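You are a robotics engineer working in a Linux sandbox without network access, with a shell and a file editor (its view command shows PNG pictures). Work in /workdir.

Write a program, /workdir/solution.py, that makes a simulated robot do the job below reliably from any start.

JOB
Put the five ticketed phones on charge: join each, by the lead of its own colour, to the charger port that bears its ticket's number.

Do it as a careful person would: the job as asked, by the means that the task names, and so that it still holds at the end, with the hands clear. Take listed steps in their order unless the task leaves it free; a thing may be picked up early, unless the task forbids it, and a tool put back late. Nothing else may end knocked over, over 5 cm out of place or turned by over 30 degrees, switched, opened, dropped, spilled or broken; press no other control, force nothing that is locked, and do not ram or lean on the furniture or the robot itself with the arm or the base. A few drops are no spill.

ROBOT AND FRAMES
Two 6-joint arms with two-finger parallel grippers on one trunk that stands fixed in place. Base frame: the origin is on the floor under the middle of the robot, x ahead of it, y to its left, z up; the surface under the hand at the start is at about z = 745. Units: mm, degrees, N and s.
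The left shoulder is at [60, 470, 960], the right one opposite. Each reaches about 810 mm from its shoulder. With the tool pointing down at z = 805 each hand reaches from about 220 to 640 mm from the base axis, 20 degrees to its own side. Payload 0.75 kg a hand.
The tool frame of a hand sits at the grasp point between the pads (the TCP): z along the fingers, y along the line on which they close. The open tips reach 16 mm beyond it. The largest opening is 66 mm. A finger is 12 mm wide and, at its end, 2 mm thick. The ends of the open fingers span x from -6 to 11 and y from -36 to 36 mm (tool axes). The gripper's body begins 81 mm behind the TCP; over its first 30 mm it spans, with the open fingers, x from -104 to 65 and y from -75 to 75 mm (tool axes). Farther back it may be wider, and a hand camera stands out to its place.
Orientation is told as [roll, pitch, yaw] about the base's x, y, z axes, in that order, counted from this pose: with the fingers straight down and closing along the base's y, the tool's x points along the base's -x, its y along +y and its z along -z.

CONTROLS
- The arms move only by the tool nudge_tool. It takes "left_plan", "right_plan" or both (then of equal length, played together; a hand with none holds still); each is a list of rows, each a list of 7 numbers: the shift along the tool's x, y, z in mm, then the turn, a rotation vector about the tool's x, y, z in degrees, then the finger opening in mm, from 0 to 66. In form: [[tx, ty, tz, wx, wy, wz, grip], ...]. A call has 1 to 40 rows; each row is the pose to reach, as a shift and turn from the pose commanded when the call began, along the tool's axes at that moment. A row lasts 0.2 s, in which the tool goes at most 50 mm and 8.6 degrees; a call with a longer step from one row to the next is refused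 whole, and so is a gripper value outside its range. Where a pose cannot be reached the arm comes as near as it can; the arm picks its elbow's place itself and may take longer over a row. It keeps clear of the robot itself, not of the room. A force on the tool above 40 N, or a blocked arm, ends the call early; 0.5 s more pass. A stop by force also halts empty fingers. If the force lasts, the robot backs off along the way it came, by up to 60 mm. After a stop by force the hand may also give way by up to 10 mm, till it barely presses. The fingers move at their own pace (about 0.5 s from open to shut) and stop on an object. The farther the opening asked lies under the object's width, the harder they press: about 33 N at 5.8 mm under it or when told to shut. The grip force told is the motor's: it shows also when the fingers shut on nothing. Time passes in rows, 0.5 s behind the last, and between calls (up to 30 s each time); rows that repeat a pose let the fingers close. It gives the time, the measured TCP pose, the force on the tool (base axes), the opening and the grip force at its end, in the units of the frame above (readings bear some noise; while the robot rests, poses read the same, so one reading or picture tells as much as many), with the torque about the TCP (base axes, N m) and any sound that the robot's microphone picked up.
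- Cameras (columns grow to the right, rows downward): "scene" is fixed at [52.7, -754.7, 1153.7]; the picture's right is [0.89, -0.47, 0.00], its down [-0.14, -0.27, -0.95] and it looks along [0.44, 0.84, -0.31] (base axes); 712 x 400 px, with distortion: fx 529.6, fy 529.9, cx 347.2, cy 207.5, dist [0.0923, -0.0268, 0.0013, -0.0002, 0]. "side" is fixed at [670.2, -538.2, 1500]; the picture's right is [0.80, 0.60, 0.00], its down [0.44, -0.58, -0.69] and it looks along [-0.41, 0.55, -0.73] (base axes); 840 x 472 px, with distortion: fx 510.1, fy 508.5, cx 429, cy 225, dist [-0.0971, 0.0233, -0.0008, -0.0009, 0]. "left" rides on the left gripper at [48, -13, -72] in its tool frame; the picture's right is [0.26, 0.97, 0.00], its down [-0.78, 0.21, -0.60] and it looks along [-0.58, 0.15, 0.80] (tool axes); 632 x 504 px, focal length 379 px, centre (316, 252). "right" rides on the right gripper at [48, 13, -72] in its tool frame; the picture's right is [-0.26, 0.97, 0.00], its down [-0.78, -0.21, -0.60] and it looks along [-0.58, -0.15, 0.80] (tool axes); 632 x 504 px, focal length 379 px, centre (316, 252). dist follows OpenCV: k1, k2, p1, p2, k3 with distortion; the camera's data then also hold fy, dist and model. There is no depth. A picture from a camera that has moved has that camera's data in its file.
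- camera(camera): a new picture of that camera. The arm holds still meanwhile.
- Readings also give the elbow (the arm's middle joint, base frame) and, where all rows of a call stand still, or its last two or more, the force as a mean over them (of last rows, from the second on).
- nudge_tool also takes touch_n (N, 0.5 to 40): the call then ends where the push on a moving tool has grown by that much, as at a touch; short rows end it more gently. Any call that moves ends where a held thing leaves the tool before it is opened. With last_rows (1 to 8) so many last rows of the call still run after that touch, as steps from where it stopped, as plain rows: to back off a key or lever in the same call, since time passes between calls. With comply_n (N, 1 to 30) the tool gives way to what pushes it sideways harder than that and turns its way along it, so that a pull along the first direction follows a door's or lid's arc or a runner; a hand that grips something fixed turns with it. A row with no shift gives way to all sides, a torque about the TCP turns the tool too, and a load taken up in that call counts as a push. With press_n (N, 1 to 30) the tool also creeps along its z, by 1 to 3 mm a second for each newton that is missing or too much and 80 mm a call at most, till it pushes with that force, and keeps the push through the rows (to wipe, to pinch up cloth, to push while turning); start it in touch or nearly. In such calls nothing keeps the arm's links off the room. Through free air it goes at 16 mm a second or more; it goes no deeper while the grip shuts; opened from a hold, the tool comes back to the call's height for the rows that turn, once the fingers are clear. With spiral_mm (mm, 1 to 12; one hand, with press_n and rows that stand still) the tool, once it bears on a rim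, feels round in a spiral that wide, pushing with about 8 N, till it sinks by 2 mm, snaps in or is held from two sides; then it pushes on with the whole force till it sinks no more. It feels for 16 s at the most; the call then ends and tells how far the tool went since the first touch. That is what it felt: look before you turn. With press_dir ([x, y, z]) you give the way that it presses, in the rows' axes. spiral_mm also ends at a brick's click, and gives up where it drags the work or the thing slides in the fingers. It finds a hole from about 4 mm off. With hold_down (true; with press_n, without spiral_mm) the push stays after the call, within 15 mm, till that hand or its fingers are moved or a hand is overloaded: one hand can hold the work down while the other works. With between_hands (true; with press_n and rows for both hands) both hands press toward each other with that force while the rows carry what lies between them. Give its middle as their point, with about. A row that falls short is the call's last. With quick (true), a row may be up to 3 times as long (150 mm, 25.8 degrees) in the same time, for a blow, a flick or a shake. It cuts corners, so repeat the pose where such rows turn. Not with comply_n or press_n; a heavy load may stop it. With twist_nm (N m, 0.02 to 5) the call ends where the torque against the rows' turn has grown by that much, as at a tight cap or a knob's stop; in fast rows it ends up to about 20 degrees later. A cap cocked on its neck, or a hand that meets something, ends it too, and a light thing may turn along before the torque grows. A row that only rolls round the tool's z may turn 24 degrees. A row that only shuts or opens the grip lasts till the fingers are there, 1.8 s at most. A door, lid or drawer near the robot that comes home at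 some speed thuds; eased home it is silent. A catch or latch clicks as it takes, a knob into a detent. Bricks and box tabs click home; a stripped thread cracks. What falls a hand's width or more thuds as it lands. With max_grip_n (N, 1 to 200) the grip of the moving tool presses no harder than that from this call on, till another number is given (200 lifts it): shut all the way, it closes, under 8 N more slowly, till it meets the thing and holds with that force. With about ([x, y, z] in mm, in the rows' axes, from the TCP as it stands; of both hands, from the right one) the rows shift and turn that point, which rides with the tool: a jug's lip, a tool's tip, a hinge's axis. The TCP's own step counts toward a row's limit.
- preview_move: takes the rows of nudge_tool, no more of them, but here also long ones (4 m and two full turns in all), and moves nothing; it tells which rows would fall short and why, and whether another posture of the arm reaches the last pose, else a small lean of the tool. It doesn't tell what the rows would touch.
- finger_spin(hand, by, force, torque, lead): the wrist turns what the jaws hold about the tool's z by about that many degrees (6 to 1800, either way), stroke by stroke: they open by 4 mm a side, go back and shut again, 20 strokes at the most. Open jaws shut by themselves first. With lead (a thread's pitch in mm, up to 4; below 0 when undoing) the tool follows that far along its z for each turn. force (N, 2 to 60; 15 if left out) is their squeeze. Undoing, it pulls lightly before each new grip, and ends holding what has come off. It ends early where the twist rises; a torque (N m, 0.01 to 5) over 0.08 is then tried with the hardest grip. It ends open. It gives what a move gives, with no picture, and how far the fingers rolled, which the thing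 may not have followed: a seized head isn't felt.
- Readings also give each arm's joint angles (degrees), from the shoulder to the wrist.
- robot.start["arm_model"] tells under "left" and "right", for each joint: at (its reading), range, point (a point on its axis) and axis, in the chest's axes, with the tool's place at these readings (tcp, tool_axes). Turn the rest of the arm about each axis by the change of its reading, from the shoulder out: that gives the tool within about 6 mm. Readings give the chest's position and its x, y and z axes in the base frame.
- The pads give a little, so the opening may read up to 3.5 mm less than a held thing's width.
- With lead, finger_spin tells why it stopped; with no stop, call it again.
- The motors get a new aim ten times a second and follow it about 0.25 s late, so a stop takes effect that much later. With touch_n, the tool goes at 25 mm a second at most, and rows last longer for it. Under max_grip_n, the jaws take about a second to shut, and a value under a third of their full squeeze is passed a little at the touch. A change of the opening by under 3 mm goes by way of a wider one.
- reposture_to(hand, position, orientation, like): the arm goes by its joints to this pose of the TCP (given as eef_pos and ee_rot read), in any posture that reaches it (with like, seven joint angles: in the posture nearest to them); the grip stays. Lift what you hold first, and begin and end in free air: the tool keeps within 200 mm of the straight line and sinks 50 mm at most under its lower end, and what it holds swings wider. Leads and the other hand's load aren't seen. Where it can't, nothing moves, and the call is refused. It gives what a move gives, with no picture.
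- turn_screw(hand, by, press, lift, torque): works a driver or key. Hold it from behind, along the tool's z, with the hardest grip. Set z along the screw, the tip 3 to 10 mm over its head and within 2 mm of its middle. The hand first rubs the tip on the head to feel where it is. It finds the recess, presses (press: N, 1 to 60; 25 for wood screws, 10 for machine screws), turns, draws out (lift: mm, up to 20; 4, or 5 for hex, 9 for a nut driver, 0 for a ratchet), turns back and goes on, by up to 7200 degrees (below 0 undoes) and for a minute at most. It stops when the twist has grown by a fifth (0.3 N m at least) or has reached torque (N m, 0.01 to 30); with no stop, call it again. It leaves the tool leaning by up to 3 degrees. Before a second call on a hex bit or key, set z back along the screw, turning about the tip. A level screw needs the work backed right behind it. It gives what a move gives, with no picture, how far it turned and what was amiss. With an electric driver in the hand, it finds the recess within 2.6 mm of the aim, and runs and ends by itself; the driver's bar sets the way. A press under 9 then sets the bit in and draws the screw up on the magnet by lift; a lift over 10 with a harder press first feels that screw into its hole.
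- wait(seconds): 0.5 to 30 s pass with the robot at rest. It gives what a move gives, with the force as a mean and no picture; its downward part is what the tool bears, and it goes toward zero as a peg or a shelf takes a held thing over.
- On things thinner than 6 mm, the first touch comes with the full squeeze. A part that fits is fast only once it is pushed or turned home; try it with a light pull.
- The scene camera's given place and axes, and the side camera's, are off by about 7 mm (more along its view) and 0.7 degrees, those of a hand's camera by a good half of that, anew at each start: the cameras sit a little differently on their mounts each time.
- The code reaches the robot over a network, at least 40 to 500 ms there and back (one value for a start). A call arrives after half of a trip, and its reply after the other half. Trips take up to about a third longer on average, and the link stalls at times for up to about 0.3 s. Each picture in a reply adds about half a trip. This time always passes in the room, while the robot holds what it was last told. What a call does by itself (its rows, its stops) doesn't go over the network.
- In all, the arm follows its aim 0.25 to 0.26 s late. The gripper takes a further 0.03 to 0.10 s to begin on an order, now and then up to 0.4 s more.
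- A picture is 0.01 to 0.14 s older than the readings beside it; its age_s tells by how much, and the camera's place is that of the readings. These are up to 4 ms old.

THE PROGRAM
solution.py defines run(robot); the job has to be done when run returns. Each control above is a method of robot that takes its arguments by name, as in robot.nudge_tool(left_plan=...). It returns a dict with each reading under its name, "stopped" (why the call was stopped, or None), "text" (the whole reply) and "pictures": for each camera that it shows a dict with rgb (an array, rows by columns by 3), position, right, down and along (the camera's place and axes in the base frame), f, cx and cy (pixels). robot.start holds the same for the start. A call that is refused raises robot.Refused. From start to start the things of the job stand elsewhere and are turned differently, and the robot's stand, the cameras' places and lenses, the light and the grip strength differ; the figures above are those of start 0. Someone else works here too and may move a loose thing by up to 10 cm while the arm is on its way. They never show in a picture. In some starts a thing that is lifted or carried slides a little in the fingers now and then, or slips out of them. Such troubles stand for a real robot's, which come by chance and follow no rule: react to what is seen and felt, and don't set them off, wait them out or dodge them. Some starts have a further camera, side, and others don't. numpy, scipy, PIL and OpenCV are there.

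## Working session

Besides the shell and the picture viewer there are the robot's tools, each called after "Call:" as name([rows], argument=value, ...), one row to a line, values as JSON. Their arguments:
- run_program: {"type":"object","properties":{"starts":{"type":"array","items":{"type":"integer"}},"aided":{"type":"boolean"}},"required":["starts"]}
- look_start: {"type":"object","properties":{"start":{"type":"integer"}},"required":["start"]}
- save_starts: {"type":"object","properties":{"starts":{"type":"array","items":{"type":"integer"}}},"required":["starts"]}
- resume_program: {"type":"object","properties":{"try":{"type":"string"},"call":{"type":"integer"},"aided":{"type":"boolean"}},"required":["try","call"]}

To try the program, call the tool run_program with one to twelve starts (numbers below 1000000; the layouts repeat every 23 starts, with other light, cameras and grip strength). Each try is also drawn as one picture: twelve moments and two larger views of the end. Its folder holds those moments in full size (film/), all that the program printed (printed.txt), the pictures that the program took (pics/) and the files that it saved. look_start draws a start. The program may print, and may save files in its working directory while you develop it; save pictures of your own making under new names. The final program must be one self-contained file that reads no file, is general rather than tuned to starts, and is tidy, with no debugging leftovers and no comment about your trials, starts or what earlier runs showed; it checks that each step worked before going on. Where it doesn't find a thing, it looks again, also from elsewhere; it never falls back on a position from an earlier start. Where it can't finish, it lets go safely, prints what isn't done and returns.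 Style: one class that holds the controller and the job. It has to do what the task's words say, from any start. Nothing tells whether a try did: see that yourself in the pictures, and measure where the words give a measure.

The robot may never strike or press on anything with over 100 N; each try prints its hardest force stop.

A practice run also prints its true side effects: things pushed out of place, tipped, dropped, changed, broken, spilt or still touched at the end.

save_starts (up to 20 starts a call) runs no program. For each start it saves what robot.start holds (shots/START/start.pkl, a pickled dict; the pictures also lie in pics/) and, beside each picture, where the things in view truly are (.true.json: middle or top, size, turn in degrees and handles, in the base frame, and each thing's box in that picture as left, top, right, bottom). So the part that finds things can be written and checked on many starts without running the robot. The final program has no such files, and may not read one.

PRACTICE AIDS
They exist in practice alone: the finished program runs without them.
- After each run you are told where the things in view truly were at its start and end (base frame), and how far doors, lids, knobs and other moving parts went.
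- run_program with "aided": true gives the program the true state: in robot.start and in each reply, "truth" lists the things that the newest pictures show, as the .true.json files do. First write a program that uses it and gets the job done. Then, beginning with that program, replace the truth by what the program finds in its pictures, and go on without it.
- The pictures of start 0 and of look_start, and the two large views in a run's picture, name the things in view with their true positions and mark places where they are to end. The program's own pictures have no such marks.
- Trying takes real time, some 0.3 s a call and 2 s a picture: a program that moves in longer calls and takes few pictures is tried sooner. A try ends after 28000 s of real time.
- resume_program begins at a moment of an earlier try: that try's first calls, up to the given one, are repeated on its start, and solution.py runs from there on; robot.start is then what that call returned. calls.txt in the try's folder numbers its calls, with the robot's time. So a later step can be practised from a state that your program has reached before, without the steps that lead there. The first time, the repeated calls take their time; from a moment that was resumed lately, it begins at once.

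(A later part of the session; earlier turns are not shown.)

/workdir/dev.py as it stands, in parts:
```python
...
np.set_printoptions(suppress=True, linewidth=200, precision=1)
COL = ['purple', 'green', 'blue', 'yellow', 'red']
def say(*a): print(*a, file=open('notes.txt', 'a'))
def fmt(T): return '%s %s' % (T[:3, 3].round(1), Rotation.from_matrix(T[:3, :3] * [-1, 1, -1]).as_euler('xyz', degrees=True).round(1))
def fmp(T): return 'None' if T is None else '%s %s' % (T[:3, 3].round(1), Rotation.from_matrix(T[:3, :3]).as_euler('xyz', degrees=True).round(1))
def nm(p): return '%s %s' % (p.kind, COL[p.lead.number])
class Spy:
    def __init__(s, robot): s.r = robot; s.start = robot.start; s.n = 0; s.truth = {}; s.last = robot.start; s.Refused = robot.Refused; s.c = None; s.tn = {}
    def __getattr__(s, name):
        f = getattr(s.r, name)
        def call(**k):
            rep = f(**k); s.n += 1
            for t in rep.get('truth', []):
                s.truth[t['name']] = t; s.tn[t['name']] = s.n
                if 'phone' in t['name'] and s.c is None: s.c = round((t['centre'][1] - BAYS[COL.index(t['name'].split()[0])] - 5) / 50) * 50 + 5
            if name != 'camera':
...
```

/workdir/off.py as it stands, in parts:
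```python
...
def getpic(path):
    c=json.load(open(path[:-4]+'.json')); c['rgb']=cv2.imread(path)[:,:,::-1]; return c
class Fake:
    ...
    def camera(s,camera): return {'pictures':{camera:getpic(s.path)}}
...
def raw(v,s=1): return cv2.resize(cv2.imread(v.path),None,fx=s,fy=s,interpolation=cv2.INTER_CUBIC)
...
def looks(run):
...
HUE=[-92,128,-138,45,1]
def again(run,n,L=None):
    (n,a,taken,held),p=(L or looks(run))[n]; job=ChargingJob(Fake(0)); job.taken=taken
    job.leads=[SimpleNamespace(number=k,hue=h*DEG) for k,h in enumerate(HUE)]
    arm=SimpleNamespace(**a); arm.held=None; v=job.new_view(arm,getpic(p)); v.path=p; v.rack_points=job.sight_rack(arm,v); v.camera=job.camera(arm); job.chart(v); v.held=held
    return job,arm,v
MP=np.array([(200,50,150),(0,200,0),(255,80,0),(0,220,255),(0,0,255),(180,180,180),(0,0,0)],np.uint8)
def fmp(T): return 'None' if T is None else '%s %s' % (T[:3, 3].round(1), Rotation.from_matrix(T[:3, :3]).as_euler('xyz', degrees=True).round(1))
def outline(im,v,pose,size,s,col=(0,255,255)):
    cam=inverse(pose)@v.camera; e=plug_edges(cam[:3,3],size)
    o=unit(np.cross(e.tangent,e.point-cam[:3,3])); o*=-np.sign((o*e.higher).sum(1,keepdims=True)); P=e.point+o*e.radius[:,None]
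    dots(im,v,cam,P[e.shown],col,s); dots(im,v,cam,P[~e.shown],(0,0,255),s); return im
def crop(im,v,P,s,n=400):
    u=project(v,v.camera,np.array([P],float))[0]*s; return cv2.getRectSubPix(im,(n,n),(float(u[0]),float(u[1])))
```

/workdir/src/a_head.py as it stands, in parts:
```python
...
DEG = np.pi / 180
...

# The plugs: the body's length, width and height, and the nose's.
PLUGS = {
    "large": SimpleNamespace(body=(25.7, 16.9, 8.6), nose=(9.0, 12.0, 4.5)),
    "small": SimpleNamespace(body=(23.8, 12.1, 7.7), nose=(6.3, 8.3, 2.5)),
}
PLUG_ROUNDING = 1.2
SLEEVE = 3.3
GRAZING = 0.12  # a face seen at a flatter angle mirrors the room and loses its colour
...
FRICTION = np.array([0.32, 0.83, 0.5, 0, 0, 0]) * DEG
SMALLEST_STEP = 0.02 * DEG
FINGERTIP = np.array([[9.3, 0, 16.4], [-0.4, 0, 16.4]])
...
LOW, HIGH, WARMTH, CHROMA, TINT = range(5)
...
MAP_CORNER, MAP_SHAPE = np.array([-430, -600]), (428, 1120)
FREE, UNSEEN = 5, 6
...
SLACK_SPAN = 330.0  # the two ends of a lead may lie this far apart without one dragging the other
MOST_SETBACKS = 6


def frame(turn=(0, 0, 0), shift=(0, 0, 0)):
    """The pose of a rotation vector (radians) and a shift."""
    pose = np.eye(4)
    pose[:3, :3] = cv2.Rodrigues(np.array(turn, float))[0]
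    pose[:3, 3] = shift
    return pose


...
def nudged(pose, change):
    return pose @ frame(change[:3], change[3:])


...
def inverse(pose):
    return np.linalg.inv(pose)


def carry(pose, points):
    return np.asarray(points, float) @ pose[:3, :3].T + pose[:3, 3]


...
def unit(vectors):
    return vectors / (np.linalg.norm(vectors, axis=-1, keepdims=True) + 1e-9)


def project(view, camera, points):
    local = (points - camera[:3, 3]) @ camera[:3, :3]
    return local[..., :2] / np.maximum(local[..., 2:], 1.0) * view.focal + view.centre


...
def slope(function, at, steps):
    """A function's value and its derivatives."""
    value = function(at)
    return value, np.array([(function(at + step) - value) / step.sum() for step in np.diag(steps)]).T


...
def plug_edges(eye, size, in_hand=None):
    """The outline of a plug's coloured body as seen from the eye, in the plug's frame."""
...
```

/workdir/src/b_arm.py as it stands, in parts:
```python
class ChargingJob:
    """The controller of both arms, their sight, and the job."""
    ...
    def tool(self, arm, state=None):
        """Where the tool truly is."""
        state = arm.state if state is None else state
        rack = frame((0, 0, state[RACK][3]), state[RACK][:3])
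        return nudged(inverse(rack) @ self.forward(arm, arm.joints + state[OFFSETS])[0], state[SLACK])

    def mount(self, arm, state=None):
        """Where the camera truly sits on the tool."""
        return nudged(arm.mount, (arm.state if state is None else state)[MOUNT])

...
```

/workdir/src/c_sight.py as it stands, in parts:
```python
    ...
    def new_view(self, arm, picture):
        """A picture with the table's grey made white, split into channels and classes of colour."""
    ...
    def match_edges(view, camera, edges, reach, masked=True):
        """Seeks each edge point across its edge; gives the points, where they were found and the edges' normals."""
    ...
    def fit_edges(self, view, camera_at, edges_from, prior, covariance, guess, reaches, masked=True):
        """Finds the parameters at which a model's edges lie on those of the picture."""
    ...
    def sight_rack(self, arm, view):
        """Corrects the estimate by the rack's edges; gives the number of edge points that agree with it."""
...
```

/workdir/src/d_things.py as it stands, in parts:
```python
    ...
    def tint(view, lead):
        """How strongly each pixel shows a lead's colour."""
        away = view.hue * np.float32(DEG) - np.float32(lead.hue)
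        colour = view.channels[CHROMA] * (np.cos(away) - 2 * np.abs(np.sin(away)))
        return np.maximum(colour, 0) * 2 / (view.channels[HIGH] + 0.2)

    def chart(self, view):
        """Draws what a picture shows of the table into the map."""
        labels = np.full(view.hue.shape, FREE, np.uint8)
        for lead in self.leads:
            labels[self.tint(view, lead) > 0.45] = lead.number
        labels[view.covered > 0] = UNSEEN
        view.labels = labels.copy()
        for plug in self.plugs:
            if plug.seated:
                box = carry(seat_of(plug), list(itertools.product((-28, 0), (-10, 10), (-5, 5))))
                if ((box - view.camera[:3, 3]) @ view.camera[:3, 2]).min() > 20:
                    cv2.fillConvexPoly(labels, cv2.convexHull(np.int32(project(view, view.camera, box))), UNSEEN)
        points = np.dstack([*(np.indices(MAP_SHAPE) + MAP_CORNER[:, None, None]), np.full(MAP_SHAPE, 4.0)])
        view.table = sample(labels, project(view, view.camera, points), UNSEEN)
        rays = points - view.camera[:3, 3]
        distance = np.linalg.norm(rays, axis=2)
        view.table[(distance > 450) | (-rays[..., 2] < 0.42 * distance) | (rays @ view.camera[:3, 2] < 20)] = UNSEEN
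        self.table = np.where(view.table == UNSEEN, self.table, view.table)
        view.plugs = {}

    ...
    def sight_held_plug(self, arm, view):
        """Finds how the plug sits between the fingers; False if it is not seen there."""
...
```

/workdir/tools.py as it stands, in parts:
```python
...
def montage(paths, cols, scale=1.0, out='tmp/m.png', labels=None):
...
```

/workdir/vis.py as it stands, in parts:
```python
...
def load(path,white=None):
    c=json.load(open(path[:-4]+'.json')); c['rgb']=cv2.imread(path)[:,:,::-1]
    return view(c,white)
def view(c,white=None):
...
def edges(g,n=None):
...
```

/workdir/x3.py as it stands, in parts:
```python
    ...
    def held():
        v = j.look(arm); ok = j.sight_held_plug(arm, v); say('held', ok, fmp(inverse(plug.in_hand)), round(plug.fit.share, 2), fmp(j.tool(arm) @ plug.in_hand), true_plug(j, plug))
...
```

```bash
cd /workdir && python - <<'E'
s=open('off.py').read()
old=s[s.index("def again("):s.index("MP=np.array")]
new='''COL = ['purple', 'green', 'blue', 'yellow', 'red']
def nm(p): return '%s %s' % (p.kind, COL[p.lead.number])
def again(entry, chart=False, rack=True):
    import copy
    (n,a,d,truth,c),p=entry; job=ChargingJob.__new__(ChargingJob); job.__dict__.update(copy.deepcopy(d)); job.table=np.full(MAP_SHAPE,UNSEEN,np.uint8)
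    arm=job.arms[a]; v=job.new_view(arm,getpic(p)); v.path=p; v.rack_points=job.sight_rack(arm,v) if rack else 0; v.camera=job.camera(arm); v.truth=truth; v.c=c; v.n=n
    if chart: job.chart(v)
    return job,arm,v
def truepos(v,plug):
    t=v.truth.get(nm(plug)+' plug')
    if not t: return None
    a=(t['yaw']+90)*DEG; d=(plug.size.body[0]-plug.size.nose[0])/2; up=(t.get('tilt',90)-90)*DEG
    return np.array(t['centre'])-(525,v.c,745)+d*np.array([np.cos(a)*np.cos(up),np.sin(a)*np.cos(up),np.sin(up)]), t['yaw']+90, t.get('tilt',90)-90
'''
open('off.py','w').write(s.replace(old,new))
E
cat > h0.py <<'E'
from off import *
out=[]
for run in ['013_start0','013_start1','013_start2','013_start10']:
    L=looks(run)
    for n,e in L.items():
        a=e[0][2]['arms'][e[0][1]]
        if not a.held: continue
        job,arm,v=again(e); p=arm.held
        before=p.in_hand.copy(); ok=job.sight_held_plug(arm,v); t=truepos(v,p)
        if not ok or t is None: continue
        T=job.tool(arm)@p.in_hand; r=Rotation.from_matrix(T[:3,:3]).as_euler('xyz',degrees=True)
        if abs(T[2,3]-42)<8 and T[0,3]>-40 and abs(t[2])<15:
            print(run[4:],n,arm.name[0],nm(p),'x %.0f'%T[0,3],'rack',v.rack_points,'err',(T[:3,3]-t[0]).round(1),'up est %.1f true %d'%(-r[1],t[2]),'yaw %.1f'%(r[2]-t[1]),'grip',inverse(p.in_hand)[:3,3].round(1),'sh %.2f'%p.fit.share)
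E
time python h0.py > tmp/h0.txt; wc -l tmp/h0.txt; awk 'NR%2==0' tmp/h0.txt | cut -c1-150
```

```text
119 tmp/h0.txt
start0 42 l large green x -17 rack 45 err [ 2.4  0.5 -0.4] up est 0.4 true 0 yaw 0.4 grip [-17.9  -0.3  16.1] sh 0.72
start0 54 l large green x -15 rack 37 err [ 2.   0.1 -0.5] up est 0.4 true 0 yaw 0.6 grip [-17.8  -0.2  16. ] sh 0.79
start0 100 r large blue x -18 rack 25 err [-0.3  0.4 -0. ] up est -0.0 true 0 yaw 0.0 grip [-16.9  -0.   13.2] sh 0.82
start0 266 r large red x -22 rack 39 err [ 1.1 -0.9  0.4] up est -0.2 true -1 yaw -1.3 grip [-25.2   0.1  20.1] sh 0.67
start0 324 l small red x -17 rack 26 err [-2.6 -0.3  1.6] up est -0.1 true 0 yaw 0.8 grip [-16.6   0.3  14.3] sh 0.70
start0 352 r large purple x -21 rack 31 err [ 0.8 -0.4  0. ] up est 0.9 true 0 yaw -0.5 grip [-16.    0.1  16.2] sh 0.84
start0 371 r large purple x -9 rack 20 err [ 1.4 -0.   0.5] up est 1.8 true 0 yaw -0.1 grip [-15.9   0.4  16.7] sh 0.74
start0 412 r small green x -17 rack 44 err [ 1.2 -0.4 -1. ] up est -0.2 true 1 yaw 1.1 grip [-24.5   0.3  17.3] sh 0.83
start1 42 l large green x -19 rack 60 err [ 1.4  0.4 -0.6] up est -0.7 true -1 yaw 0.1 grip [-18.2  -0.2  16.6] sh 0.81
start1 68 l large red x -19 rack 43 err [-0.5  0.4  0.9] up est -0.1 true 0 yaw 0.2 grip [-17.8  -0.2  16.1] sh 0.72
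start1 97 l small red x -18 rack 30 err [-2.3  0.3  1.2] up est 0.6 true 2 yaw 1.4 grip [-16.2   0.4  15.8] sh 0.69
start1 161 l large purple x -20 rack 43 err [-0.1  0.3  0.1] up est 0.2 true 1 yaw 0.3 grip [-17.1  -0.   14.4] sh 0.84
start1 180 l large purple x -16 rack 49 err [-0.7 -0.4  0.8] up est 0.9 true 1 yaw 0.1 grip [-16.9  -0.   14.4] sh 0.77
start1 258 l large blue x -19 rack 48 err [ 0.6  0.7 -0.2] up est 0.1 true 0 yaw 0.6 grip [-15.2   0.3  16.6] sh 0.82
start1 336 r small purple x -29 rack 39 err [ 0.5 -0.4 -0.7] up est -0.2 true 1 yaw -0.4 grip [-18.5   0.2  15. ] sh 0.68
start1 365 l small blue x -25 rack 56 err [16.9  0.4  0. ] up est -0.6 true 2 yaw -179.7 grip [-19.6  -0.   16.3] sh 0.72
start1 416 l large yellow x -31 rack 39 err [-0.5 -0.1  1.5] up est 0.4 true 0 yaw -2.0 grip [-20.4  -0.1  17.2] sh 0.70
start1 446 l small yellow x -27 rack 31 err [-2.2  0.1  2.2] up est 3.6 true 4 yaw 0.9 grip [-24.    0.3  14.8] sh 0.81
start1 570 l large blue x -33 rack 37 err [16.2  0.1  0.6] up est -0.5 true 0 yaw -179.3 grip [-18.6  -0.1  14.8] sh 0.70
start1 582 l large blue x -10 rack 40 err [16.9  1.4  0.7] up est 1.8 true 2 yaw -179.8 grip [-18.2   0.1  14.6] sh 0.86
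start1 595 l large blue x -15 rack 37 err [17.6  1.1  0.8] up est 0.2 true 1 yaw -179.7 grip [-18.3   0.3  14.7] sh 0.79
start1 631 l large blue x -20 rack 34 err [16.5  1.3  0.2] up est 0.5 true 1 yaw -179.4 grip [-17.9  -0.1  13.8] sh 0.77
start1 643 l large blue x -16 rack 37 err [16.9  1.1  0.3] up est 0.7 true 1 yaw -180.0 grip [-17.4   0.1  13.7] sh 0.79
start1 654 l large blue x -14 rack 43 err [16.6  1.3  0.5] up est 0.8 true 1 yaw -179.5 grip [-17.8   0.   13.9] sh 0.84
start1 682 l large blue x -20 rack 36 err [16.2  0.9  1. ] up est 0.1 true -1 yaw -180.8 grip [-25.2  -0.4  12.2] sh 0.85
start1 712 l large blue x -15 rack 23 err [17.1  1.4  0.5] up est 1.5 true 2 yaw -180.5 grip [-21.   -0.3  12.2] sh 0.84
start1 753 l small blue x -19 rack 40 err [16.1  0.1  1. ] up est -0.0 true 1 yaw -179.6 grip [-15.8   0.2  15.4] sh 0.90
start1 1513 l small red x -19 rack 24 err [-2.   0.6  1. ] up est 0.7 true 1 yaw 1.5 grip [-20.    0.1  13.1] sh 0.81
start1 1558 l large blue x -32 rack 26 err [16.5  0.4  0.5] up est -0.1 true 1 yaw -179.9 grip [-17.8   0.6  16.4] sh 0.82
start1 1881 l small red x -34 rack 28 err [-1.1 -1.   1.6] up est -3.0 true 0 yaw -0.2 grip [-13.8   0.1  16.1] sh 0.78
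start1 1886 l small red x -16 rack 28 err [-1.8 -0.2  2.3] up est -0.3 true 3 yaw 0.7 grip [-12.7   0.2  15. ] sh 0.81
start2 42 l large green x -20 rack 40 err [ 2.3  0.  -0.6] up est 0.7 true 0 yaw 0.5 grip [-17.8  -0.3  16.1] sh 0.70
start2 90 r small purple x -16 rack 30 err [ 1.1  0.1 -0.7] up est 1.0 true 2 yaw -1.4 grip [-18.8  -0.1  18.2] sh 0.79
start2 151 l large yellow x -17 rack 29 err [-0.7  0.2  1.7] up est 1.6 true 1 yaw -0.1 grip [-18.5  -0.1  14.7] sh 0.80
start2 185 l small yellow x -14 rack 43 err [19.5 -0.1  2.7] up est -0.2 true -4 yaw -178.4 grip [-17.2   0.6  10.3] sh 0.61
start2 215 l large red x -20 rack 20 err [-0.3 -0.   0.4] up est 0.2 true 0 yaw -0.4 grip [-17.9  -0.2  16.4] sh 0.70
start2 258 l small red x -16 rack 25 err [-1.  -0.1  2.6] up est 3.3 true 1 yaw 0.2 grip [-18.5   0.2  16.2] sh 0.67
start2 282 l large blue x -21 rack 34 err [0.2 0.8 0.5] up est 0.5 true 0 yaw 0.9 grip [-16.8   0.1  16. ] sh 0.79
start2 435 l large purple x -19 rack 21 err [0.2 1.  0.9] up est 0.8 true 0 yaw 2.9 grip [-16.1  -0.2  22. ] sh 0.67
start2 887 l large green x -20 rack 22 err [ 2.  -0.3 -0.2] up est 0.9 true 0 yaw 0.4 grip [-19.9  -0.2  18.4] sh 0.74
start2 921 l large purple x -31 rack 32 err [0.4 0.8 0.1] up est 0.0 true 0 yaw 0.4 grip [-14.1   0.1  18.7] sh 0.81
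start2 964 l large blue x -32 rack 26 err [17.5  1.   0.3] up est 0.5 true 0 yaw -180.8 grip [-18.4   0.1  12.6] sh 0.83
start10 40 l large blue x -29 rack 61 err [ 0.8 -0.2  0.1] up est 1.0 true 1 yaw 0.4 grip [-14.9  -0.   15.6] sh 0.72
start10 101 l large red x -32 rack 44 err [-0.8 -0.2  0.6] up est -0.6 true -1 yaw 0.5 grip [-15.    0.4  14.9] sh 0.77
start10 125 l large green x -30 rack 36 err [ 1.4 -0.3 -0.3] up est 2.1 true 1 yaw 0.0 grip [-11.7  -0.   15. ] sh 0.79
start10 157 l small red x -29 rack 46 err [-1.  -0.2  1.1] up est 1.1 true 3 yaw 0.6 grip [-14.6   0.4  15.9] sh 0.78
start10 186 l large purple x -31 rack 38 err [0.7 0.3 0.5] up est 0.3 true 0 yaw 0.2 grip [-15.2   0.   15.2] sh 0.77
start10 245 r small purple x -29 rack 38 err [ 0.3 -0.2  0.2] up est -2.1 true 0 yaw -0.2 grip [-19.   -0.2  17.7] sh 0.82
start10 306 l large yellow x -31 rack 24 err [0.9 0.4 0.1] up est -3.0 true 12 yaw 0.4 grip [-26.4   0.5   9.4] sh 0.50
start10 758 l small red x -15 rack 29 err [-0.2 -0.1  0.5] up est 0.6 true 2 yaw 0.6 grip [-13.3  -0.3  16.6] sh 0.81
start10 1099 l small red x -25 rack 34 err [1.2 0.8 0.8] up est 1.6 true 3 yaw 0.3 grip [-15.4   0.1  18.1] sh 0.81
start10 1135 l small red x -27 rack 32 err [0.  0.7 0.5] up est 1.5 true 3 yaw -0.0 grip [-13.8   0.1  17.5] sh 0.86
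start10 1167 l small red x -36 rack 36 err [-0.3 -0.1  1.1] up est -2.0 true 0 yaw 0.6 grip [-14.    0.   16.6] sh 0.81
start10 1172 l small red x -18 rack 31 err [0.4 0.9 0.4] up est 0.5 true 1 yaw 0.5 grip [-13.8  -0.1  16.7] sh 0.83
start10 1209 l small red x -18 rack 31 err [-0.5  0.6  0.8] up est 0.5 true 2 yaw 0.3 grip [-13.6   0.1  17. ] sh 0.82
start10 1244 l small red x -19 rack 24 err [-1.3 -0.1  2.1] up est -1.0 true 2 yaw 0.6 grip [-12.1   0.5  15.8] sh 0.84
start10 1280 l small red x -17 rack 29 err [0.1 0.6 1.5] up est -0.1 true 2 yaw 0.1 grip [-13.    0.2  16.8] sh 0.83
start10 1316 l small red x -27 rack 34 err [0.7 0.5 0.9] up est 0.7 true 2 yaw 1.0 grip [-13.9  -0.   17.1] sh 0.74
start10 1352 l small red x -27 rack 39 err [-0.4  0.4  1.4] up est 0.7 true 2 yaw -0.0 grip [-14.3   0.2  16.1] sh 0.81
real	3m36.340s
user	3m33.802s
sys	0m0.813s
```

```bash
cd /workdir && cat > h1.py <<'E'
from off import *
ims=[]
for run,ns in (('013_start0',(42,324,412)),('013_start1',(446,97)),('013_start2',(151,))):
    L=looks(run)
    for n in ns:
        job,arm,v=again(L[n]); p=arm.held; job.sight_held_plug(arm,v); T=job.tool(arm)@p.in_hand
        im=raw(v,4); outline(im,v,T,p.size,4); ims.append(crop(im,v,carry(T,(-8,0,0)),4,600))
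montage(ims,3,1.0)
E
time python h1.py
```

```text
real	0m8.242s
user	0m8.210s
sys	0m0.272s
```

View /workdir/tmp/m.png

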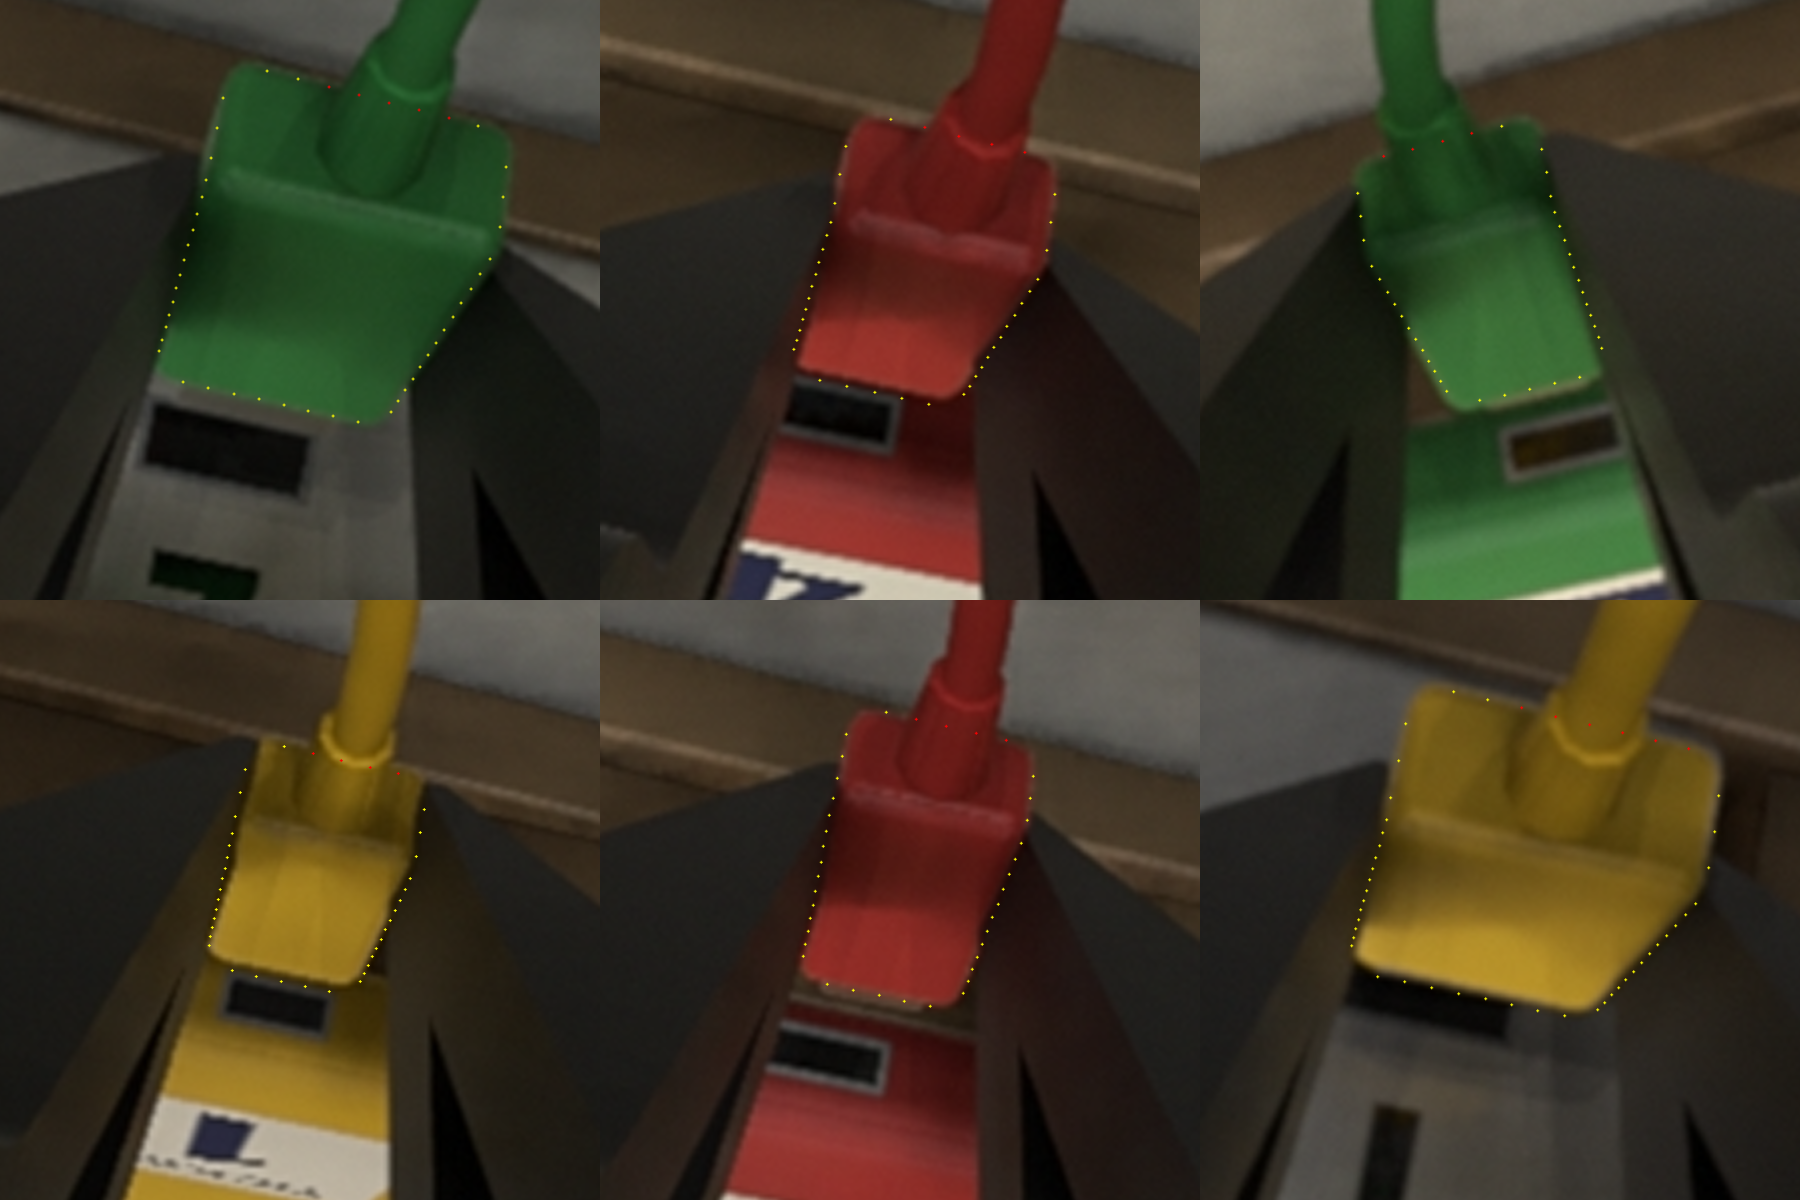

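```bash
cd /workdir && cat > h2.py <<'E'
from off import *
import copy
sel={}
for l in open('tmp/h0.txt'):
    w=l.split(); sel.setdefault('013_'+w[0],[]).append(int(w[1]))
C=[]
for run,ns in sel.items():
    L=looks(run)
    for n in ns:
        job,arm,v=again(L[n]); p=arm.held; job.sight_held_plug(arm,v); t=truepos(v,p)
        pos,yaw,up=t
        if abs(((yaw+90)%360)-90)>90:
            c=v.truth[nm(p)+' plug']; d=(p.size.body[0]-p.size.nose[0])/2; yaw=(yaw+360)%360-180; up=None
            pos=np.array(c['centre'])-(525,v.c,745)+d*np.array([np.cos(yaw*DEG),np.sin(yaw*DEG),0])
        (n_,a,d,truth,c),path=L[n]
        C.append((run,n,a,{**job.__dict__,'table':None},path,(pos,yaw,up),v.rack_points))
pickle.dump(C,open('tmp/held.pkl','wb'))
E
time python h2.py
cat > h3.py <<'E'
from off import *
import copy,sys
C=pickle.load(open('tmp/held.pkl','rb'))
def evaluate(tag,fn,verbose=False):
    R={}; t0=time.time()
    for run,n,a,d,path,(pos,yaw,up),rp in C:
        job=ChargingJob.__new__(ChargingJob); job.__dict__.update(copy.deepcopy(d)); arm=job.arms[a]; p=arm.held
        pic=getpic(path); v=job.new_view(arm,pic); v.raw=np.float32(pic['rgb'])/arm.white; v.camera=job.camera(arm)
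        sh=fn(job,arm,v,p); T=job.tool(arm)@p.in_hand; r=Rotation.from_matrix(T[:3,:3]).as_euler('xyz',degrees=True)
        R.setdefault(nm(p),[]).append(np.r_[T[:3,3]-pos,np.nan if up is None else -r[1]-up,r[2]-yaw,sh])
        if verbose: print(run,n,arm.name[0],nm(p),R[nm(p)][-1])
    print('==',tag,'%.0fs'%(time.time()-t0))
    for k in sorted(R): A=np.array(R[k]); print('  %-13s %2d'%(k,len(A)),np.nanmedian(A,0),np.nanstd(A,0))
    A=np.concatenate(list(R.values())); print('  all',np.nanmedian(A,0),'rms',np.sqrt(np.nanmean(A**2,0)))
def lin(job,arm,v,p,blur=0.7):
    c=cv2.cvtColor(np.float32([[[p.lead.hue/DEG%360,1,1]]]),cv2.COLOR_HSV2RGB)[0,0]; c=unit(c-c.mean())
    v.channels[TINT]=cv2.GaussianBlur(v.raw,(0,0),blur)@np.float32(c)*3
    middle = frame(shift=(-12, 0, 0)); spread = np.array([2 * DEG, 12 * DEG, 2 * DEG, 5, 0.4, 4])
    placed=lambda ch: nudged(p.in_hand @ middle, ch) @ inverse(middle)
    fit=job.fit_edges(v,lambda ch: inverse(placed(ch))@job.mount(arm),lambda eye: plug_edges(eye,p.size,p.in_hand),np.zeros(6),np.diag(spread**2),np.zeros(6),(4,3,2,2),masked=False)
    p.in_hand=placed(fit.value); return fit.share
if __name__=='__main__':
    import warnings; warnings.simplefilter('ignore')
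    evaluate('old',lambda job,arm,v,p:p.fit.share); evaluate('lin',lin)
E
python h3.py
```

```text
== old 5s
  large blue    29 [ 0.16  0.71  0.62 -0.01  0.2   0.81] [0.4  0.43 0.42 0.4  0.42 0.05]
  large green   12 [ 2.    0.26 -0.54  0.62  0.29  0.76] [0.55 0.33 0.17 0.33 0.27 0.03]
  large purple  15 [0.38 0.1  0.47 0.35 0.19 0.81] [0.69 0.53 0.29 0.69 1.29 0.07]
  large red      8 [-0.22 -0.05  0.59  0.3  -0.11  0.72] [0.57 0.36 0.19 0.3  0.7  0.05]
  large yellow   5 [-0.46  0.26  0.85  0.12 -0.32  0.76] [0.62 0.33 0.57 6.04 0.8  0.11]
  small blue     4 [-0.77  0.38  0.96   nan  0.38  0.78] [0.44 0.16 0.31  nan 0.14 0.07]
  small green    2 [ 1.44 -0.01 -0.84 -1.36  0.91  0.83] [0.21 0.37 0.12 0.15 0.17 0.  ]
  small purple   6 [ 0.4  -0.27 -0.18 -1.09 -0.69  0.76] [0.64 0.29 0.48 0.6  0.42 0.07]
  small red     34 [-0.37  0.31  1.15 -1.46  0.47  0.81] [0.94 0.47 0.58 1.07 0.45 0.07]
  small yellow   4 [-1.45  0.08  2.52  1.07  1.08  0.71] [1.7  0.09 0.39 1.43 1.18 0.13]
  all [ 0.08  0.27  0.62 -0.36  0.26  0.79] rms [1.05 0.56 1.02 2.03 0.8  0.78]
== lin 7s
  large blue    29 [1.37 0.68 0.11 0.5  0.12 0.77] [0.59 0.48 0.41 0.41 0.39 0.07]
  large green   12 [ 1.42  0.04 -0.21  0.87  0.06  0.71] [0.41 0.29 0.18 0.42 0.31 0.05]
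  large purple  15 [0.9  0.18 0.16 0.76 0.28 0.65] [0.34 0.5  0.32 0.39 1.18 0.11]
  large red      8 [ 1.09 -0.09  0.02  0.48 -0.15  0.72] [0.38 0.3  0.07 0.3  0.32 0.08]
  large yellow   5 [ 0.91  0.44  0.21  0.   -0.13  0.6 ] [0.52 0.24 0.42 6.18 0.56 0.3 ]
  small blue     4 [-0.45  0.25  0.83   nan -0.21  0.73] [1.02 0.18 0.44  nan 0.16 0.08]
  small green    2 [ 0.98 -0.25 -0.2  -0.28 -0.14  0.66] [0.13 0.33 0.27 0.39 0.41 0.01]
  small purple   6 [-0.26 -0.11  0.3  -0.73 -0.3   0.62] [0.7  0.35 0.47 0.36 0.39 0.08]
  small red     34 [-0.14  0.27  0.76 -1.1   0.28  0.75] [0.58 0.45 0.46 0.77 0.36 0.08]
  small yellow   4 [ 0.3  -0.01  2.18  2.5   1.28  0.6 ] [0.88 0.27 0.57 1.53 1.66 0.28]
  all [0.82 0.26 0.18 0.16 0.14 0.72] rms [1.12 0.57 0.69 1.87 0.69 0.72]
real	1m43.346s
user	1m43.065s
sys	0m0.320s
```

```bash
cd /workdir && cat > h4.py <<'E'
from h3 import *
from scipy.optimize import least_squares
import warnings; warnings.simplefilter('ignore')
D={'large':[],'small':[]}
for run,n,a,d,path,(pos,yaw,up),rp in C:
    job=ChargingJob.__new__(ChargingJob); job.__dict__.update(copy.deepcopy(d)); arm=job.arms[a]; p=arm.held
    pic=getpic(path); v=job.new_view(arm,pic); v.raw=np.float32(pic['rgb'])/arm.white; v.camera=job.camera(arm)
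    if lin(job,arm,v,p)<0.55: continue
    T=job.tool(arm)@p.in_hand; cam=inverse(T)@v.camera; e=plug_edges(cam[:3,3],p.size,p.in_hand)
    rows=[]
    for k in range(len(e.point)):
        one=SimpleNamespace(**{q:w[k:k+1] for q,w in e.__dict__.items()})
        P,h,nn,_=job.match_edges(v,cam,one,2.5,False)
        if len(P): rows.append((e.point[k],e.face[k],e.tangent[k],h[0],nn[0],np.sum((project(v,cam,P)-h)*nn)))
    D[p.kind].append((SimpleNamespace(focal=v.focal,centre=v.centre),v.camera,T,[np.array(x) for x in zip(*rows)],pos,yaw,up,arm.side,nm(p)))
pickle.dump(D,open('tmp/hd.pkl','wb'))
for kind in D:
    R={}
    for v,cam,T,(P,out,tan,h,nn,res),*rest in D[kind]:
        for o,r in zip(out,res): R.setdefault((rest[3],)+tuple(o.astype(int)),[]).append(r)
    for k in sorted(R): print(kind,k,len(R[k]),np.median(R[k]).round(2),np.std(R[k]).round(2))
E
python h4.py
cat > h5.py <<'E'
from off import *
from scipy.optimize import least_squares
D=pickle.load(open('tmp/hd.pkl','rb'))
for kind in D:
    S=PLUGS[kind]; b0=np.array(S.body); items=D[kind]
    def res(x,item,dims,split=False):
        v,cam,T,(P,out,tan,h,nn,_),pos,yaw,up,side,name=item; b=dims[:3]; r=dims[3]
        Q=(P-(-b0[0]/2,0,0))/(b0/2-1.2)*(b/2-r)+(-b[0]/2,0,0)
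        T=nudged(T,x*np.array([DEG]*3+[1]*3)); c=inverse(T)@cam
        o=unit(np.cross(tan,Q-c[:3,3])); o*=np.sign((o*out).sum(1,keepdims=True))
        e=np.sum((project(v,c,Q+o*r)-h)*nn,1)/0.6; e=e/np.sqrt(1+np.abs(e))
        ang=Rotation.from_matrix(T[:3,:3]).as_euler('xyz',degrees=True)
        mid=carry(T,((S.nose[0]-b[0])/2,0,0)); tm=pos-(b0[0]-S.nose[0])/2*np.array([np.cos(yaw*DEG),np.sin(yaw*DEG),np.sin((up or 0)*DEG)])
        pr=np.r_[(mid-tm)/(0.7,0.7,0.5),0 if up is None else (-ang[1]-up)/0.7,x[0]/2,(ang[2]-yaw)/1]
        return (e,pr) if split else np.r_[e,pr]
    dims=np.r_[b0,1.2]; X=np.zeros((len(items),6))
    for it in range(5):
        A=np.zeros((4,4)); g=np.zeros(4)
        for i,item in enumerate(items):
            for _ in range(2):
                r,J=slope(lambda x:res(x,item,dims),X[i],np.full(6,1e-3)); X[i]-=np.linalg.lstsq(J,r,rcond=None)[0]
            r,J=slope(lambda x:res(x,item,dims),X[i],np.full(6,1e-3)); _,K=slope(lambda d:res(X[i],item,d),dims,np.full(4,1e-3))
            K=K-J@np.linalg.lstsq(J,K,rcond=None)[0]; A+=K.T@K; g+=K.T@r
        W=np.diag(1/np.array([0.1,0.5,0.3,0.3])**2); dims=dims-np.linalg.solve(A+W,g+W@(dims-np.r_[b0,1.2]))
    print(kind,len(items),dims,np.sqrt(np.diag(np.linalg.inv(A+W))))
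    print(np.mean([res(X[i],it,dims,True)[1] for i,it in enumerate(items)],0), np.std(np.concatenate([res(X[i],it,dims,True)[0] for i,it in enumerate(items)])))
E
python h5.py
```

```text
large (-1, np.int64(-1), np.int64(-1), np.int64(0)) 18 0.08 0.29
large (-1, np.int64(-1), np.int64(0), np.int64(-1)) 20 0.01 0.08
large (-1, np.int64(-1), np.int64(1), np.int64(0)) 15 0.22 0.21
large (-1, np.int64(0), np.int64(-1), np.int64(1)) 81 -0.02 0.26
large (-1, np.int64(0), np.int64(1), np.int64(1)) 11 -0.52 0.41
large (-1, np.int64(1), np.int64(0), np.int64(1)) 55 0.03 0.09
large (1, np.int64(-1), np.int64(-1), np.int64(0)) 119 0.16 0.27
large (1, np.int64(-1), np.int64(0), np.int64(-1)) 156 -0.01 0.12
large (1, np.int64(-1), np.int64(1), np.int64(0)) 137 0.24 0.28
large (1, np.int64(0), np.int64(-1), np.int64(1)) 421 -0.15 0.45
large (1, np.int64(0), np.int64(1), np.int64(1)) 613 -0.07 0.24
large (1, np.int64(1), np.int64(0), np.int64(1)) 388 0.02 0.14
small (-1, np.int64(-1), np.int64(-1), np.int64(0)) 18 0.07 0.25
small (-1, np.int64(-1), np.int64(0), np.int64(-1)) 5 -0.07 0.05
small (-1, np.int64(-1), np.int64(1), np.int64(0)) 8 0.27 0.41
small (-1, np.int64(0), np.int64(-1), np.int64(1)) 52 0.02 0.46
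small (-1, np.int64(0), np.int64(1), np.int64(1)) 3 -0.24 0.24
small (-1, np.int64(1), np.int64(0), np.int64(1)) 24 0.01 0.22
small (1, np.int64(-1), np.int64(-1), np.int64(0)) 96 0.02 0.18
small (1, np.int64(-1), np.int64(0), np.int64(-1)) 27 -0.11 0.29
small (1, np.int64(-1), np.int64(1), np.int64(0)) 101 0.13 0.21
small (1, np.int64(0), np.int64(-1), np.int64(1)) 89 -0.16 0.48
small (1, np.int64(0), np.int64(1), np.int64(1)) 376 -0.07 0.33
small (1, np.int64(1), np.int64(0), np.int64(1)) 179 0.0 0.14
large 65 [25.91 16.71  8.74  1.5 ] [0.07 0.03 0.14 0.17]
[ 0.39  0.45  0.7  -0.09 -0.01  0.14] 0.33731754910617057
small 47 [23.83 12.22  7.69  1.25] [0.09 0.03 0.17 0.18]
[ 0.7   0.29  0.69  0.01 -0.07  0.02] 0.4054097399542065
```

```bash
cd /workdir && cat > k1.py <<'E'
import pickle,numpy as np
np.set_printoptions(suppress=True,precision=2,linewidth=200)
for s in (0,2):
    L=pickle.load(open(f'runs/014_start{s}/k.pkl','rb')); J=L[5][5]
    print(J[3:])
    for K in ([100,250,200,50,80,100],[200,250,200,100,100,100],[150,300,250,100,100,100],[43,265,227,10,37,10],[200,200,200,200,200,200]):
        C=J[3:]@np.diag(1/(np.array(K)*1000.))@J[3:].T; Kc=np.linalg.inv(C)
        print(K,'C x',C[:,0],'F for (1.5,0,.9)',Kc@[1.5,0,.9],'F for x',Kc[:,0], 'Kyy,Kzz',Kc[1,1].round(2),Kc[2,2].round(2))
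E
python k1.py; grep -E "^\(|^start|held" runs/014_start2/notes.txt | sed 's/ e \[.*F / F /' | cut -c1-150
```

```text
[[-422.79  -86.82 -182.09 -118.11  -50.68   -0.  ]
 [-439.01  111.1   233.02  -45.64  190.03    0.12]
 [  -0.   -603.45 -339.65  -77.29  -34.92   -0.  ]]
[100, 250, 200, 50, 80, 100] C x [2.29 1.59 0.72] F for (1.5,0,.9) [ 1.34 -0.85 -0.3 ] F for x [ 1.34 -0.96 -0.75] Kyy,Kzz 1.09 0.92
[200, 250, 200, 100, 100, 100] C x [1.25 0.63 0.63] F for (1.5,0,.9) [ 1.84 -0.87 -0.41] F for x [ 1.74 -1.02 -0.86] Kyy,Kzz 1.29 0.97
[150, 300, 250, 100, 100, 100] C x [1.51 0.99 0.53] F for (1.5,0,.9) [ 1.8  -1.04 -0.37] F for x [ 1.75 -1.18 -0.92] Kyy,Kzz 1.37 1.11
[43, 265, 227, 10, 37, 10] C x [5.8  4.37 1.43] F for (1.5,0,.9) [ 0.64 -0.48 -0.09] F for x [ 0.74 -0.58 -0.52] Kyy,Kzz 0.62 0.77
[200, 200, 200, 200, 200, 200] C x [1.18 0.65 0.63] F for (1.5,0,.9) [ 2.36 -1.35 -0.65] F for x [ 2.17 -1.45 -1.  ] Kyy,Kzz 1.76 0.95
[[-351.89  -99.54 -232.36 -100.96  -48.92    0.02]
 [-443.01  104.33  243.53  -36.3   191.13    0.14]
 [  -0.   -560.41 -322.64  -64.25  -31.22    0.01]]
[100, 250, 200, 50, 80, 100] C x [1.78 1.19 0.75] F for (1.5,0,.9) [ 1.46 -0.71 -0.35] F for x [ 1.52 -0.86 -0.91] Kyy,Kzz 0.88 1.12
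[200, 250, 200, 100, 100, 100] C x [1.05 0.4  0.68] F for (1.5,0,.9) [ 1.97 -0.65 -0.47] F for x [ 1.93 -0.85 -1.02] Kyy,Kzz 1.06 1.18
[150, 300, 250, 100, 100, 100] C x [1.2  0.72 0.57] F for (1.5,0,.9) [ 1.97 -0.85 -0.45] F for x [ 1.99 -1.04 -1.12] Kyy,Kzz 1.11 1.36
[43, 265, 227, 10, 37, 10] C x [4.24 3.45 1.23] F for (1.5,0,.9) [ 0.74 -0.44 -0.11] F for x [ 0.89 -0.57 -0.66] Kyy,Kzz 0.53 0.98
[200, 200, 200, 200, 200, 200] C x [1.   0.42 0.69] F for (1.5,0,.9) [ 2.35 -0.95 -0.66] F for x [ 2.23 -1.12 -1.1 ] Kyy,Kzz 1.34 1.1
 held True [-17.4   0.   16.9] [ -0.7 -33.7   0.4] 0.58 [ -96.7 -126.9   50.4] [  0.1   0.9 -10.4] TRUE [ -96.8 -127.4   50. ] yaw -10.0 tilt 90
 held True [-18.6   0.3  16.8] [ -1.9 -34.9   0.2] 0.84 [-18.8  46.2  55. ] [1.3 1.  0.6] TRUE [-19.6  46.   55. ] yaw 0.0 tilt 91
 held True [-17.3   0.2  17. ] [ -1.7 -32.8   0.2] 0.74 [-11.6  47.7  56.4] [-0.2 -2.   0.1] TRUE [-11.6  47.   56. ] yaw 0.0 tilt 92
start [-29.5  47.9  72.8] [ -1.9 -34.8   0.4] F [ 3.3 -1.7 -1.6]
(1.5, 0, 0.9) [-29.1  48.6  72.8] [ -1.9 -34.7   0.4] F [ 1.1 -0.7 -1.3]
(1.5, 0, 0.9) [-27.7  50.6  72.5] [ -1.8 -34.6   0.4] F [ 0.6 -0.3 -1.2]
(1.5, 0, 0.9) [-26.9  50.2  73.9] [ -1.6 -34.5   0.3] F [-0.3 -0.2 -1.3]
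 held True [-17.1   0.4  16.9] [ -2.2 -32.6   0.2] 0.77 [-9.3 49.9 58.1] [ 0.4 -2.   0.4] TRUE [-9.6 50.  57. ] yaw 0.0 tilt 92
(1.5, 0, 0.9) [-26.5  49.8  75.2] [ -1.7 -34.5   0.4] F [-1.4  0.7 -0.9]
(1.5, 0, 0.9) [-26.3  49.5  76.2] [ -1.8 -34.5   0.5] F [-4.6  2.5 -1.4]
(1.5, 0, 0.9) [-26.3  48.6  77.3] [ -1.7 -34.3   0.6] F [-4.4  2.9 -1.2]
 held True [-17.    0.4  16.8] [ -2.2 -32.8   0.4] 0.79 [-8.9 48.3 61.5] [ 0.3 -1.5  0.4] TRUE [-8.6 48.  61. ] yaw 0.0 tilt 92
(1.5, 0, 0.9) [-26.4  47.7  78.1] [ -1.8 -34.2   0.5] F [-6.2  2.9 -1.2]
(1.5, 0, 0.9) [-26.2  47.1  78.6] [ -1.8 -34.1   0.5] F [-8.1  3.1 -1. ]
(1.5, 0, 0.9) [-26.1  46.8  79.7] [ -1.7 -34.1   0.4] F [-8.5  3.6 -1. ]
 held True [-17.5   0.3  17.2] [ -1.9 -32.8   0. ] 0.77 [-8.5 46.1 63.3] [ 0.1 -1.3  0.4] TRUE [-8.6 46.  63. ] yaw 0.0 tilt 91
(0, 2, 0) [-26.1  45.8  80.1] [ -1.7 -34.    0.3] F [-6.5  1.7 -1.6]
(0, -2, 0) [-26.1  45.6  80.2] [ -1.7 -34.    0.3] F [-9.3  4.  -1.1]
(0, -2, 0) [-26.1  45.   80.8] [ -1.7 -34.1   0.3] F [-9.2  4.  -1.2]
(0, 2, 0) [-26.1  44.9  80.8] [ -1.7 -34.1   0.3] F [-7.9  3.7  0.2]
(0, 0, 2) [-26.1  44.9  80.8] [ -1.6 -34.1   0.3] F [-8.2  4.  -1. ]
(0, 0, -2) [-26.1  44.9  80.8] [ -1.6 -34.1   0.3] F [-8.7  3.4  0.2]
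(0, 0, -2) [-26.1  44.9  80.8] [ -1.6 -34.1   0.3] F [-8.7  3.   0.1]
(0, 0, 2) [-25.9  44.9  80.8] [ -1.6 -34.1   0.3] F [-8.7  3.6  1.3]
 held True [-17.1   0.4  16.8] [ -1.9 -33.5  -0.6] 0.74 [-9.2 44.7 64.7] [ 0.1 -0.6  1. ] TRUE [-8.6 45.  64. ] yaw 0.0 tilt 91
(-3, 0, -1.8) [-26.   45.   80.5] [ -1.8 -34.2   0.5] F [-6.7  1.  -0.2]
(-3, 0, -1.8) [-26.4  44.8  78.3] [ -2.1 -34.7   0.1] F [-0.9 -1.6 -0.5]
(-3, 0, -1.8) [-26.6  46.2  76.5] [ -2.  -34.9   0. ] F [ 1.3 -1.6 -0.9]
(-3, 0, -1.8) [-27.9  48.5  74.1] [ -2.  -34.7   0.2] F [ 3.1 -2.8 -1.3]
(-3, 0, -1.8) [-29.1  50.5  72.6] [ -1.9 -34.8   0.4] F [ 1.5 -2.9 -1.1]
 held True [-17.    0.3  16.8] [ -1.7 -33.2   0.2] 0.72 [-11.7  50.1  56.7] [-0.2 -1.6  0.1] TRUE [-11.6  50.   56. ] yaw 0.0 tilt 92
```

```bash
cd /workdir && python - <<'E'
import re
s=open('src/a_head.py').read()
s=s.replace('''# The plugs: the body's length, width and height, and the nose's.
PLUGS = {
    "large": SimpleNamespace(body=(25.7, 16.9, 8.6), nose=(9.0, 12.0, 4.5)),
    "small": SimpleNamespace(body=(23.8, 12.1, 7.7), nose=(6.3, 8.3, 2.5)),
}
PLUG_ROUNDING = 1.2
''','''# The plugs: the body's length, width and height, the nose's, and the radius of the body's edges.
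PLUGS = {
    "large": SimpleNamespace(body=(25.9, 16.7, 8.75), nose=(9.0, 12.0, 4.5), rounding=1.5),
    "small": SimpleNamespace(body=(23.8, 12.2, 7.7), nose=(6.3, 8.3, 2.5), rounding=1.25),
}
''').replace('PLUG_ROUNDING','size.rounding')
s=s.replace('''SMALLEST_STEP =''','''STIFFNESS = np.array([130, 265, 200, 70, 90, 10]) * 1000.0  # N mm per radian
SMALLEST_STEP =''')
s=s.replace('''MOST_SETBACKS = 6
''','''MOST_SETBACKS = 6

# Where a nose that stands on the rim feels for its hole, in turn: to the left and up.
FEELING = ((0, 0), (0, -0.9), (0.9, -0.3), (0, 0.9), (-0.9, -0.3), (0, -1.7), (1.4, 0.6), (0, 1.7), (-1.4, 0.6), (0, 0))
''')
open('src/a_head.py','w').write(s)

s=open('src/d_things.py').read()
s=s.replace('''        colour = view.channels[CHROMA] * (np.cos(away) - 2 * np.abs(np.sin(away)))
        return np.maximum(colour, 0) * 2 / (view.channels[HIGH] + 0.2)
''','''        return 3 * view.channels[CHROMA] * np.maximum(np.cos(away) - 2 * np.abs(np.sin(away)), 0)
''').replace("labels[self.tint(view, lead) > 0.45]","labels[self.tint(view, lead) > 0.67 * (view.channels[HIGH] + 0.2)]")
open('src/d_things.py','w').write(s)
E
cat > h6.py <<'E'
from h3 import *
import warnings; warnings.simplefilter('ignore')
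def new(job,arm,v,p):
    p.size=PLUGS[p.kind]; p.in_hand=nudged(p.in_hand,np.array([0,0.05,0,1,0,-1]))
    return p.fit.share if job.sight_held_plug(arm,v) else 0
def new2(job,arm,v,p):
    p.size=PLUGS[p.kind]; return lin(job,arm,v,p)
evaluate('new',new); evaluate('lin',new2)
E
python h6.py
```

```text
== new 73s
  large blue    29 [ 0.7   0.83  0.26 -0.43  0.39  0.81] [0.49 0.48 0.35 0.43 0.39 0.04]
  large green   12 [ 1.56  0.31 -0.34  0.11  0.39  0.78] [0.57 0.34 0.23 0.24 0.32 0.07]
  large purple  15 [0.75 0.24 0.13 0.02 0.5  0.81] [1.48 0.58 0.82 2.11 1.25 0.07]
  large red      8 [ 0.26 -0.12  0.37  0.12  0.24  0.79] [0.83 0.49 0.3  0.7  0.86 0.08]
  large yellow   5 [ 0.43  0.48  0.33 -0.63  0.03  0.81] [0.64 0.28 0.37 0.69 0.39 0.07]
  small blue     4 [ 0.84  0.21  0.14   nan -0.27  0.85] [0.58 0.26 1.27  nan 0.46 0.1 ]
  small green    2 [ 2.4  -0.17 -1.23 -0.65  0.85  0.86] [0.16 0.36 0.37 0.32 0.31 0.05]
  small purple   6 [ 1.35 -0.28 -0.66 -0.93 -0.3   0.72] [0.43 0.3  0.35 0.46 0.37 0.11]
  small red     34 [ 0.43  0.3   0.41 -0.58  0.16  0.81] [0.73 0.46 0.46 0.62 0.42 0.06]
  small yellow   4 [0.98 0.1  0.54 2.21 0.68 0.73] [2.55 0.26 0.76 0.4  0.67 0.08]
  all [ 0.72  0.31  0.16 -0.26  0.2   0.81] rms [1.27 0.62 0.64 1.16 0.73 0.8 ]
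== lin 8s
  large blue    29 [ 0.38  0.75  0.4  -0.38  0.24  0.77] [0.6  0.45 0.42 0.85 0.42 0.06]
  large green   12 [0.82 0.1  0.18 0.06 0.26 0.75] [0.41 0.3  0.16 0.27 0.32 0.05]
  large purple  15 [0.34 0.22 0.44 0.04 0.57 0.65] [0.41 0.53 0.33 0.44 1.13 0.08]
  large red      8 [ 0.49 -0.08  0.29  0.12 -0.11  0.69] [0.65 0.35 0.17 0.35 0.5  0.08]
  large yellow   5 [ 0.91  0.49  0.32 -0.68  0.41  0.7 ] [0.67 0.32 0.37 6.01 0.51 0.3 ]
  small blue     4 [-0.05  0.1   0.64   nan -0.54  0.71] [0.43 0.14 0.15  nan 0.18 0.08]
  small green    2 [ 1.2  -0.25 -0.26 -0.04  0.04  0.77] [0.08 0.36 0.32 0.37 0.49 0.03]
  small purple   6 [-0.18 -0.12  0.2  -0.54 -0.41  0.64] [0.31 0.32 0.37 0.48 0.33 0.07]
  small red     34 [ 0.32  0.24  0.55 -0.34  0.1   0.74] [0.7  0.41 0.48 0.77 0.36 0.09]
  small yellow   4 [ 0.41 -0.01  2.19  2.75  1.3   0.52] [1.02 0.32 0.61 1.5  2.05 0.26]
  all [ 0.35  0.25  0.4  -0.21  0.17  0.72] rms [0.75 0.57 0.67 1.76 0.74 0.72]
```

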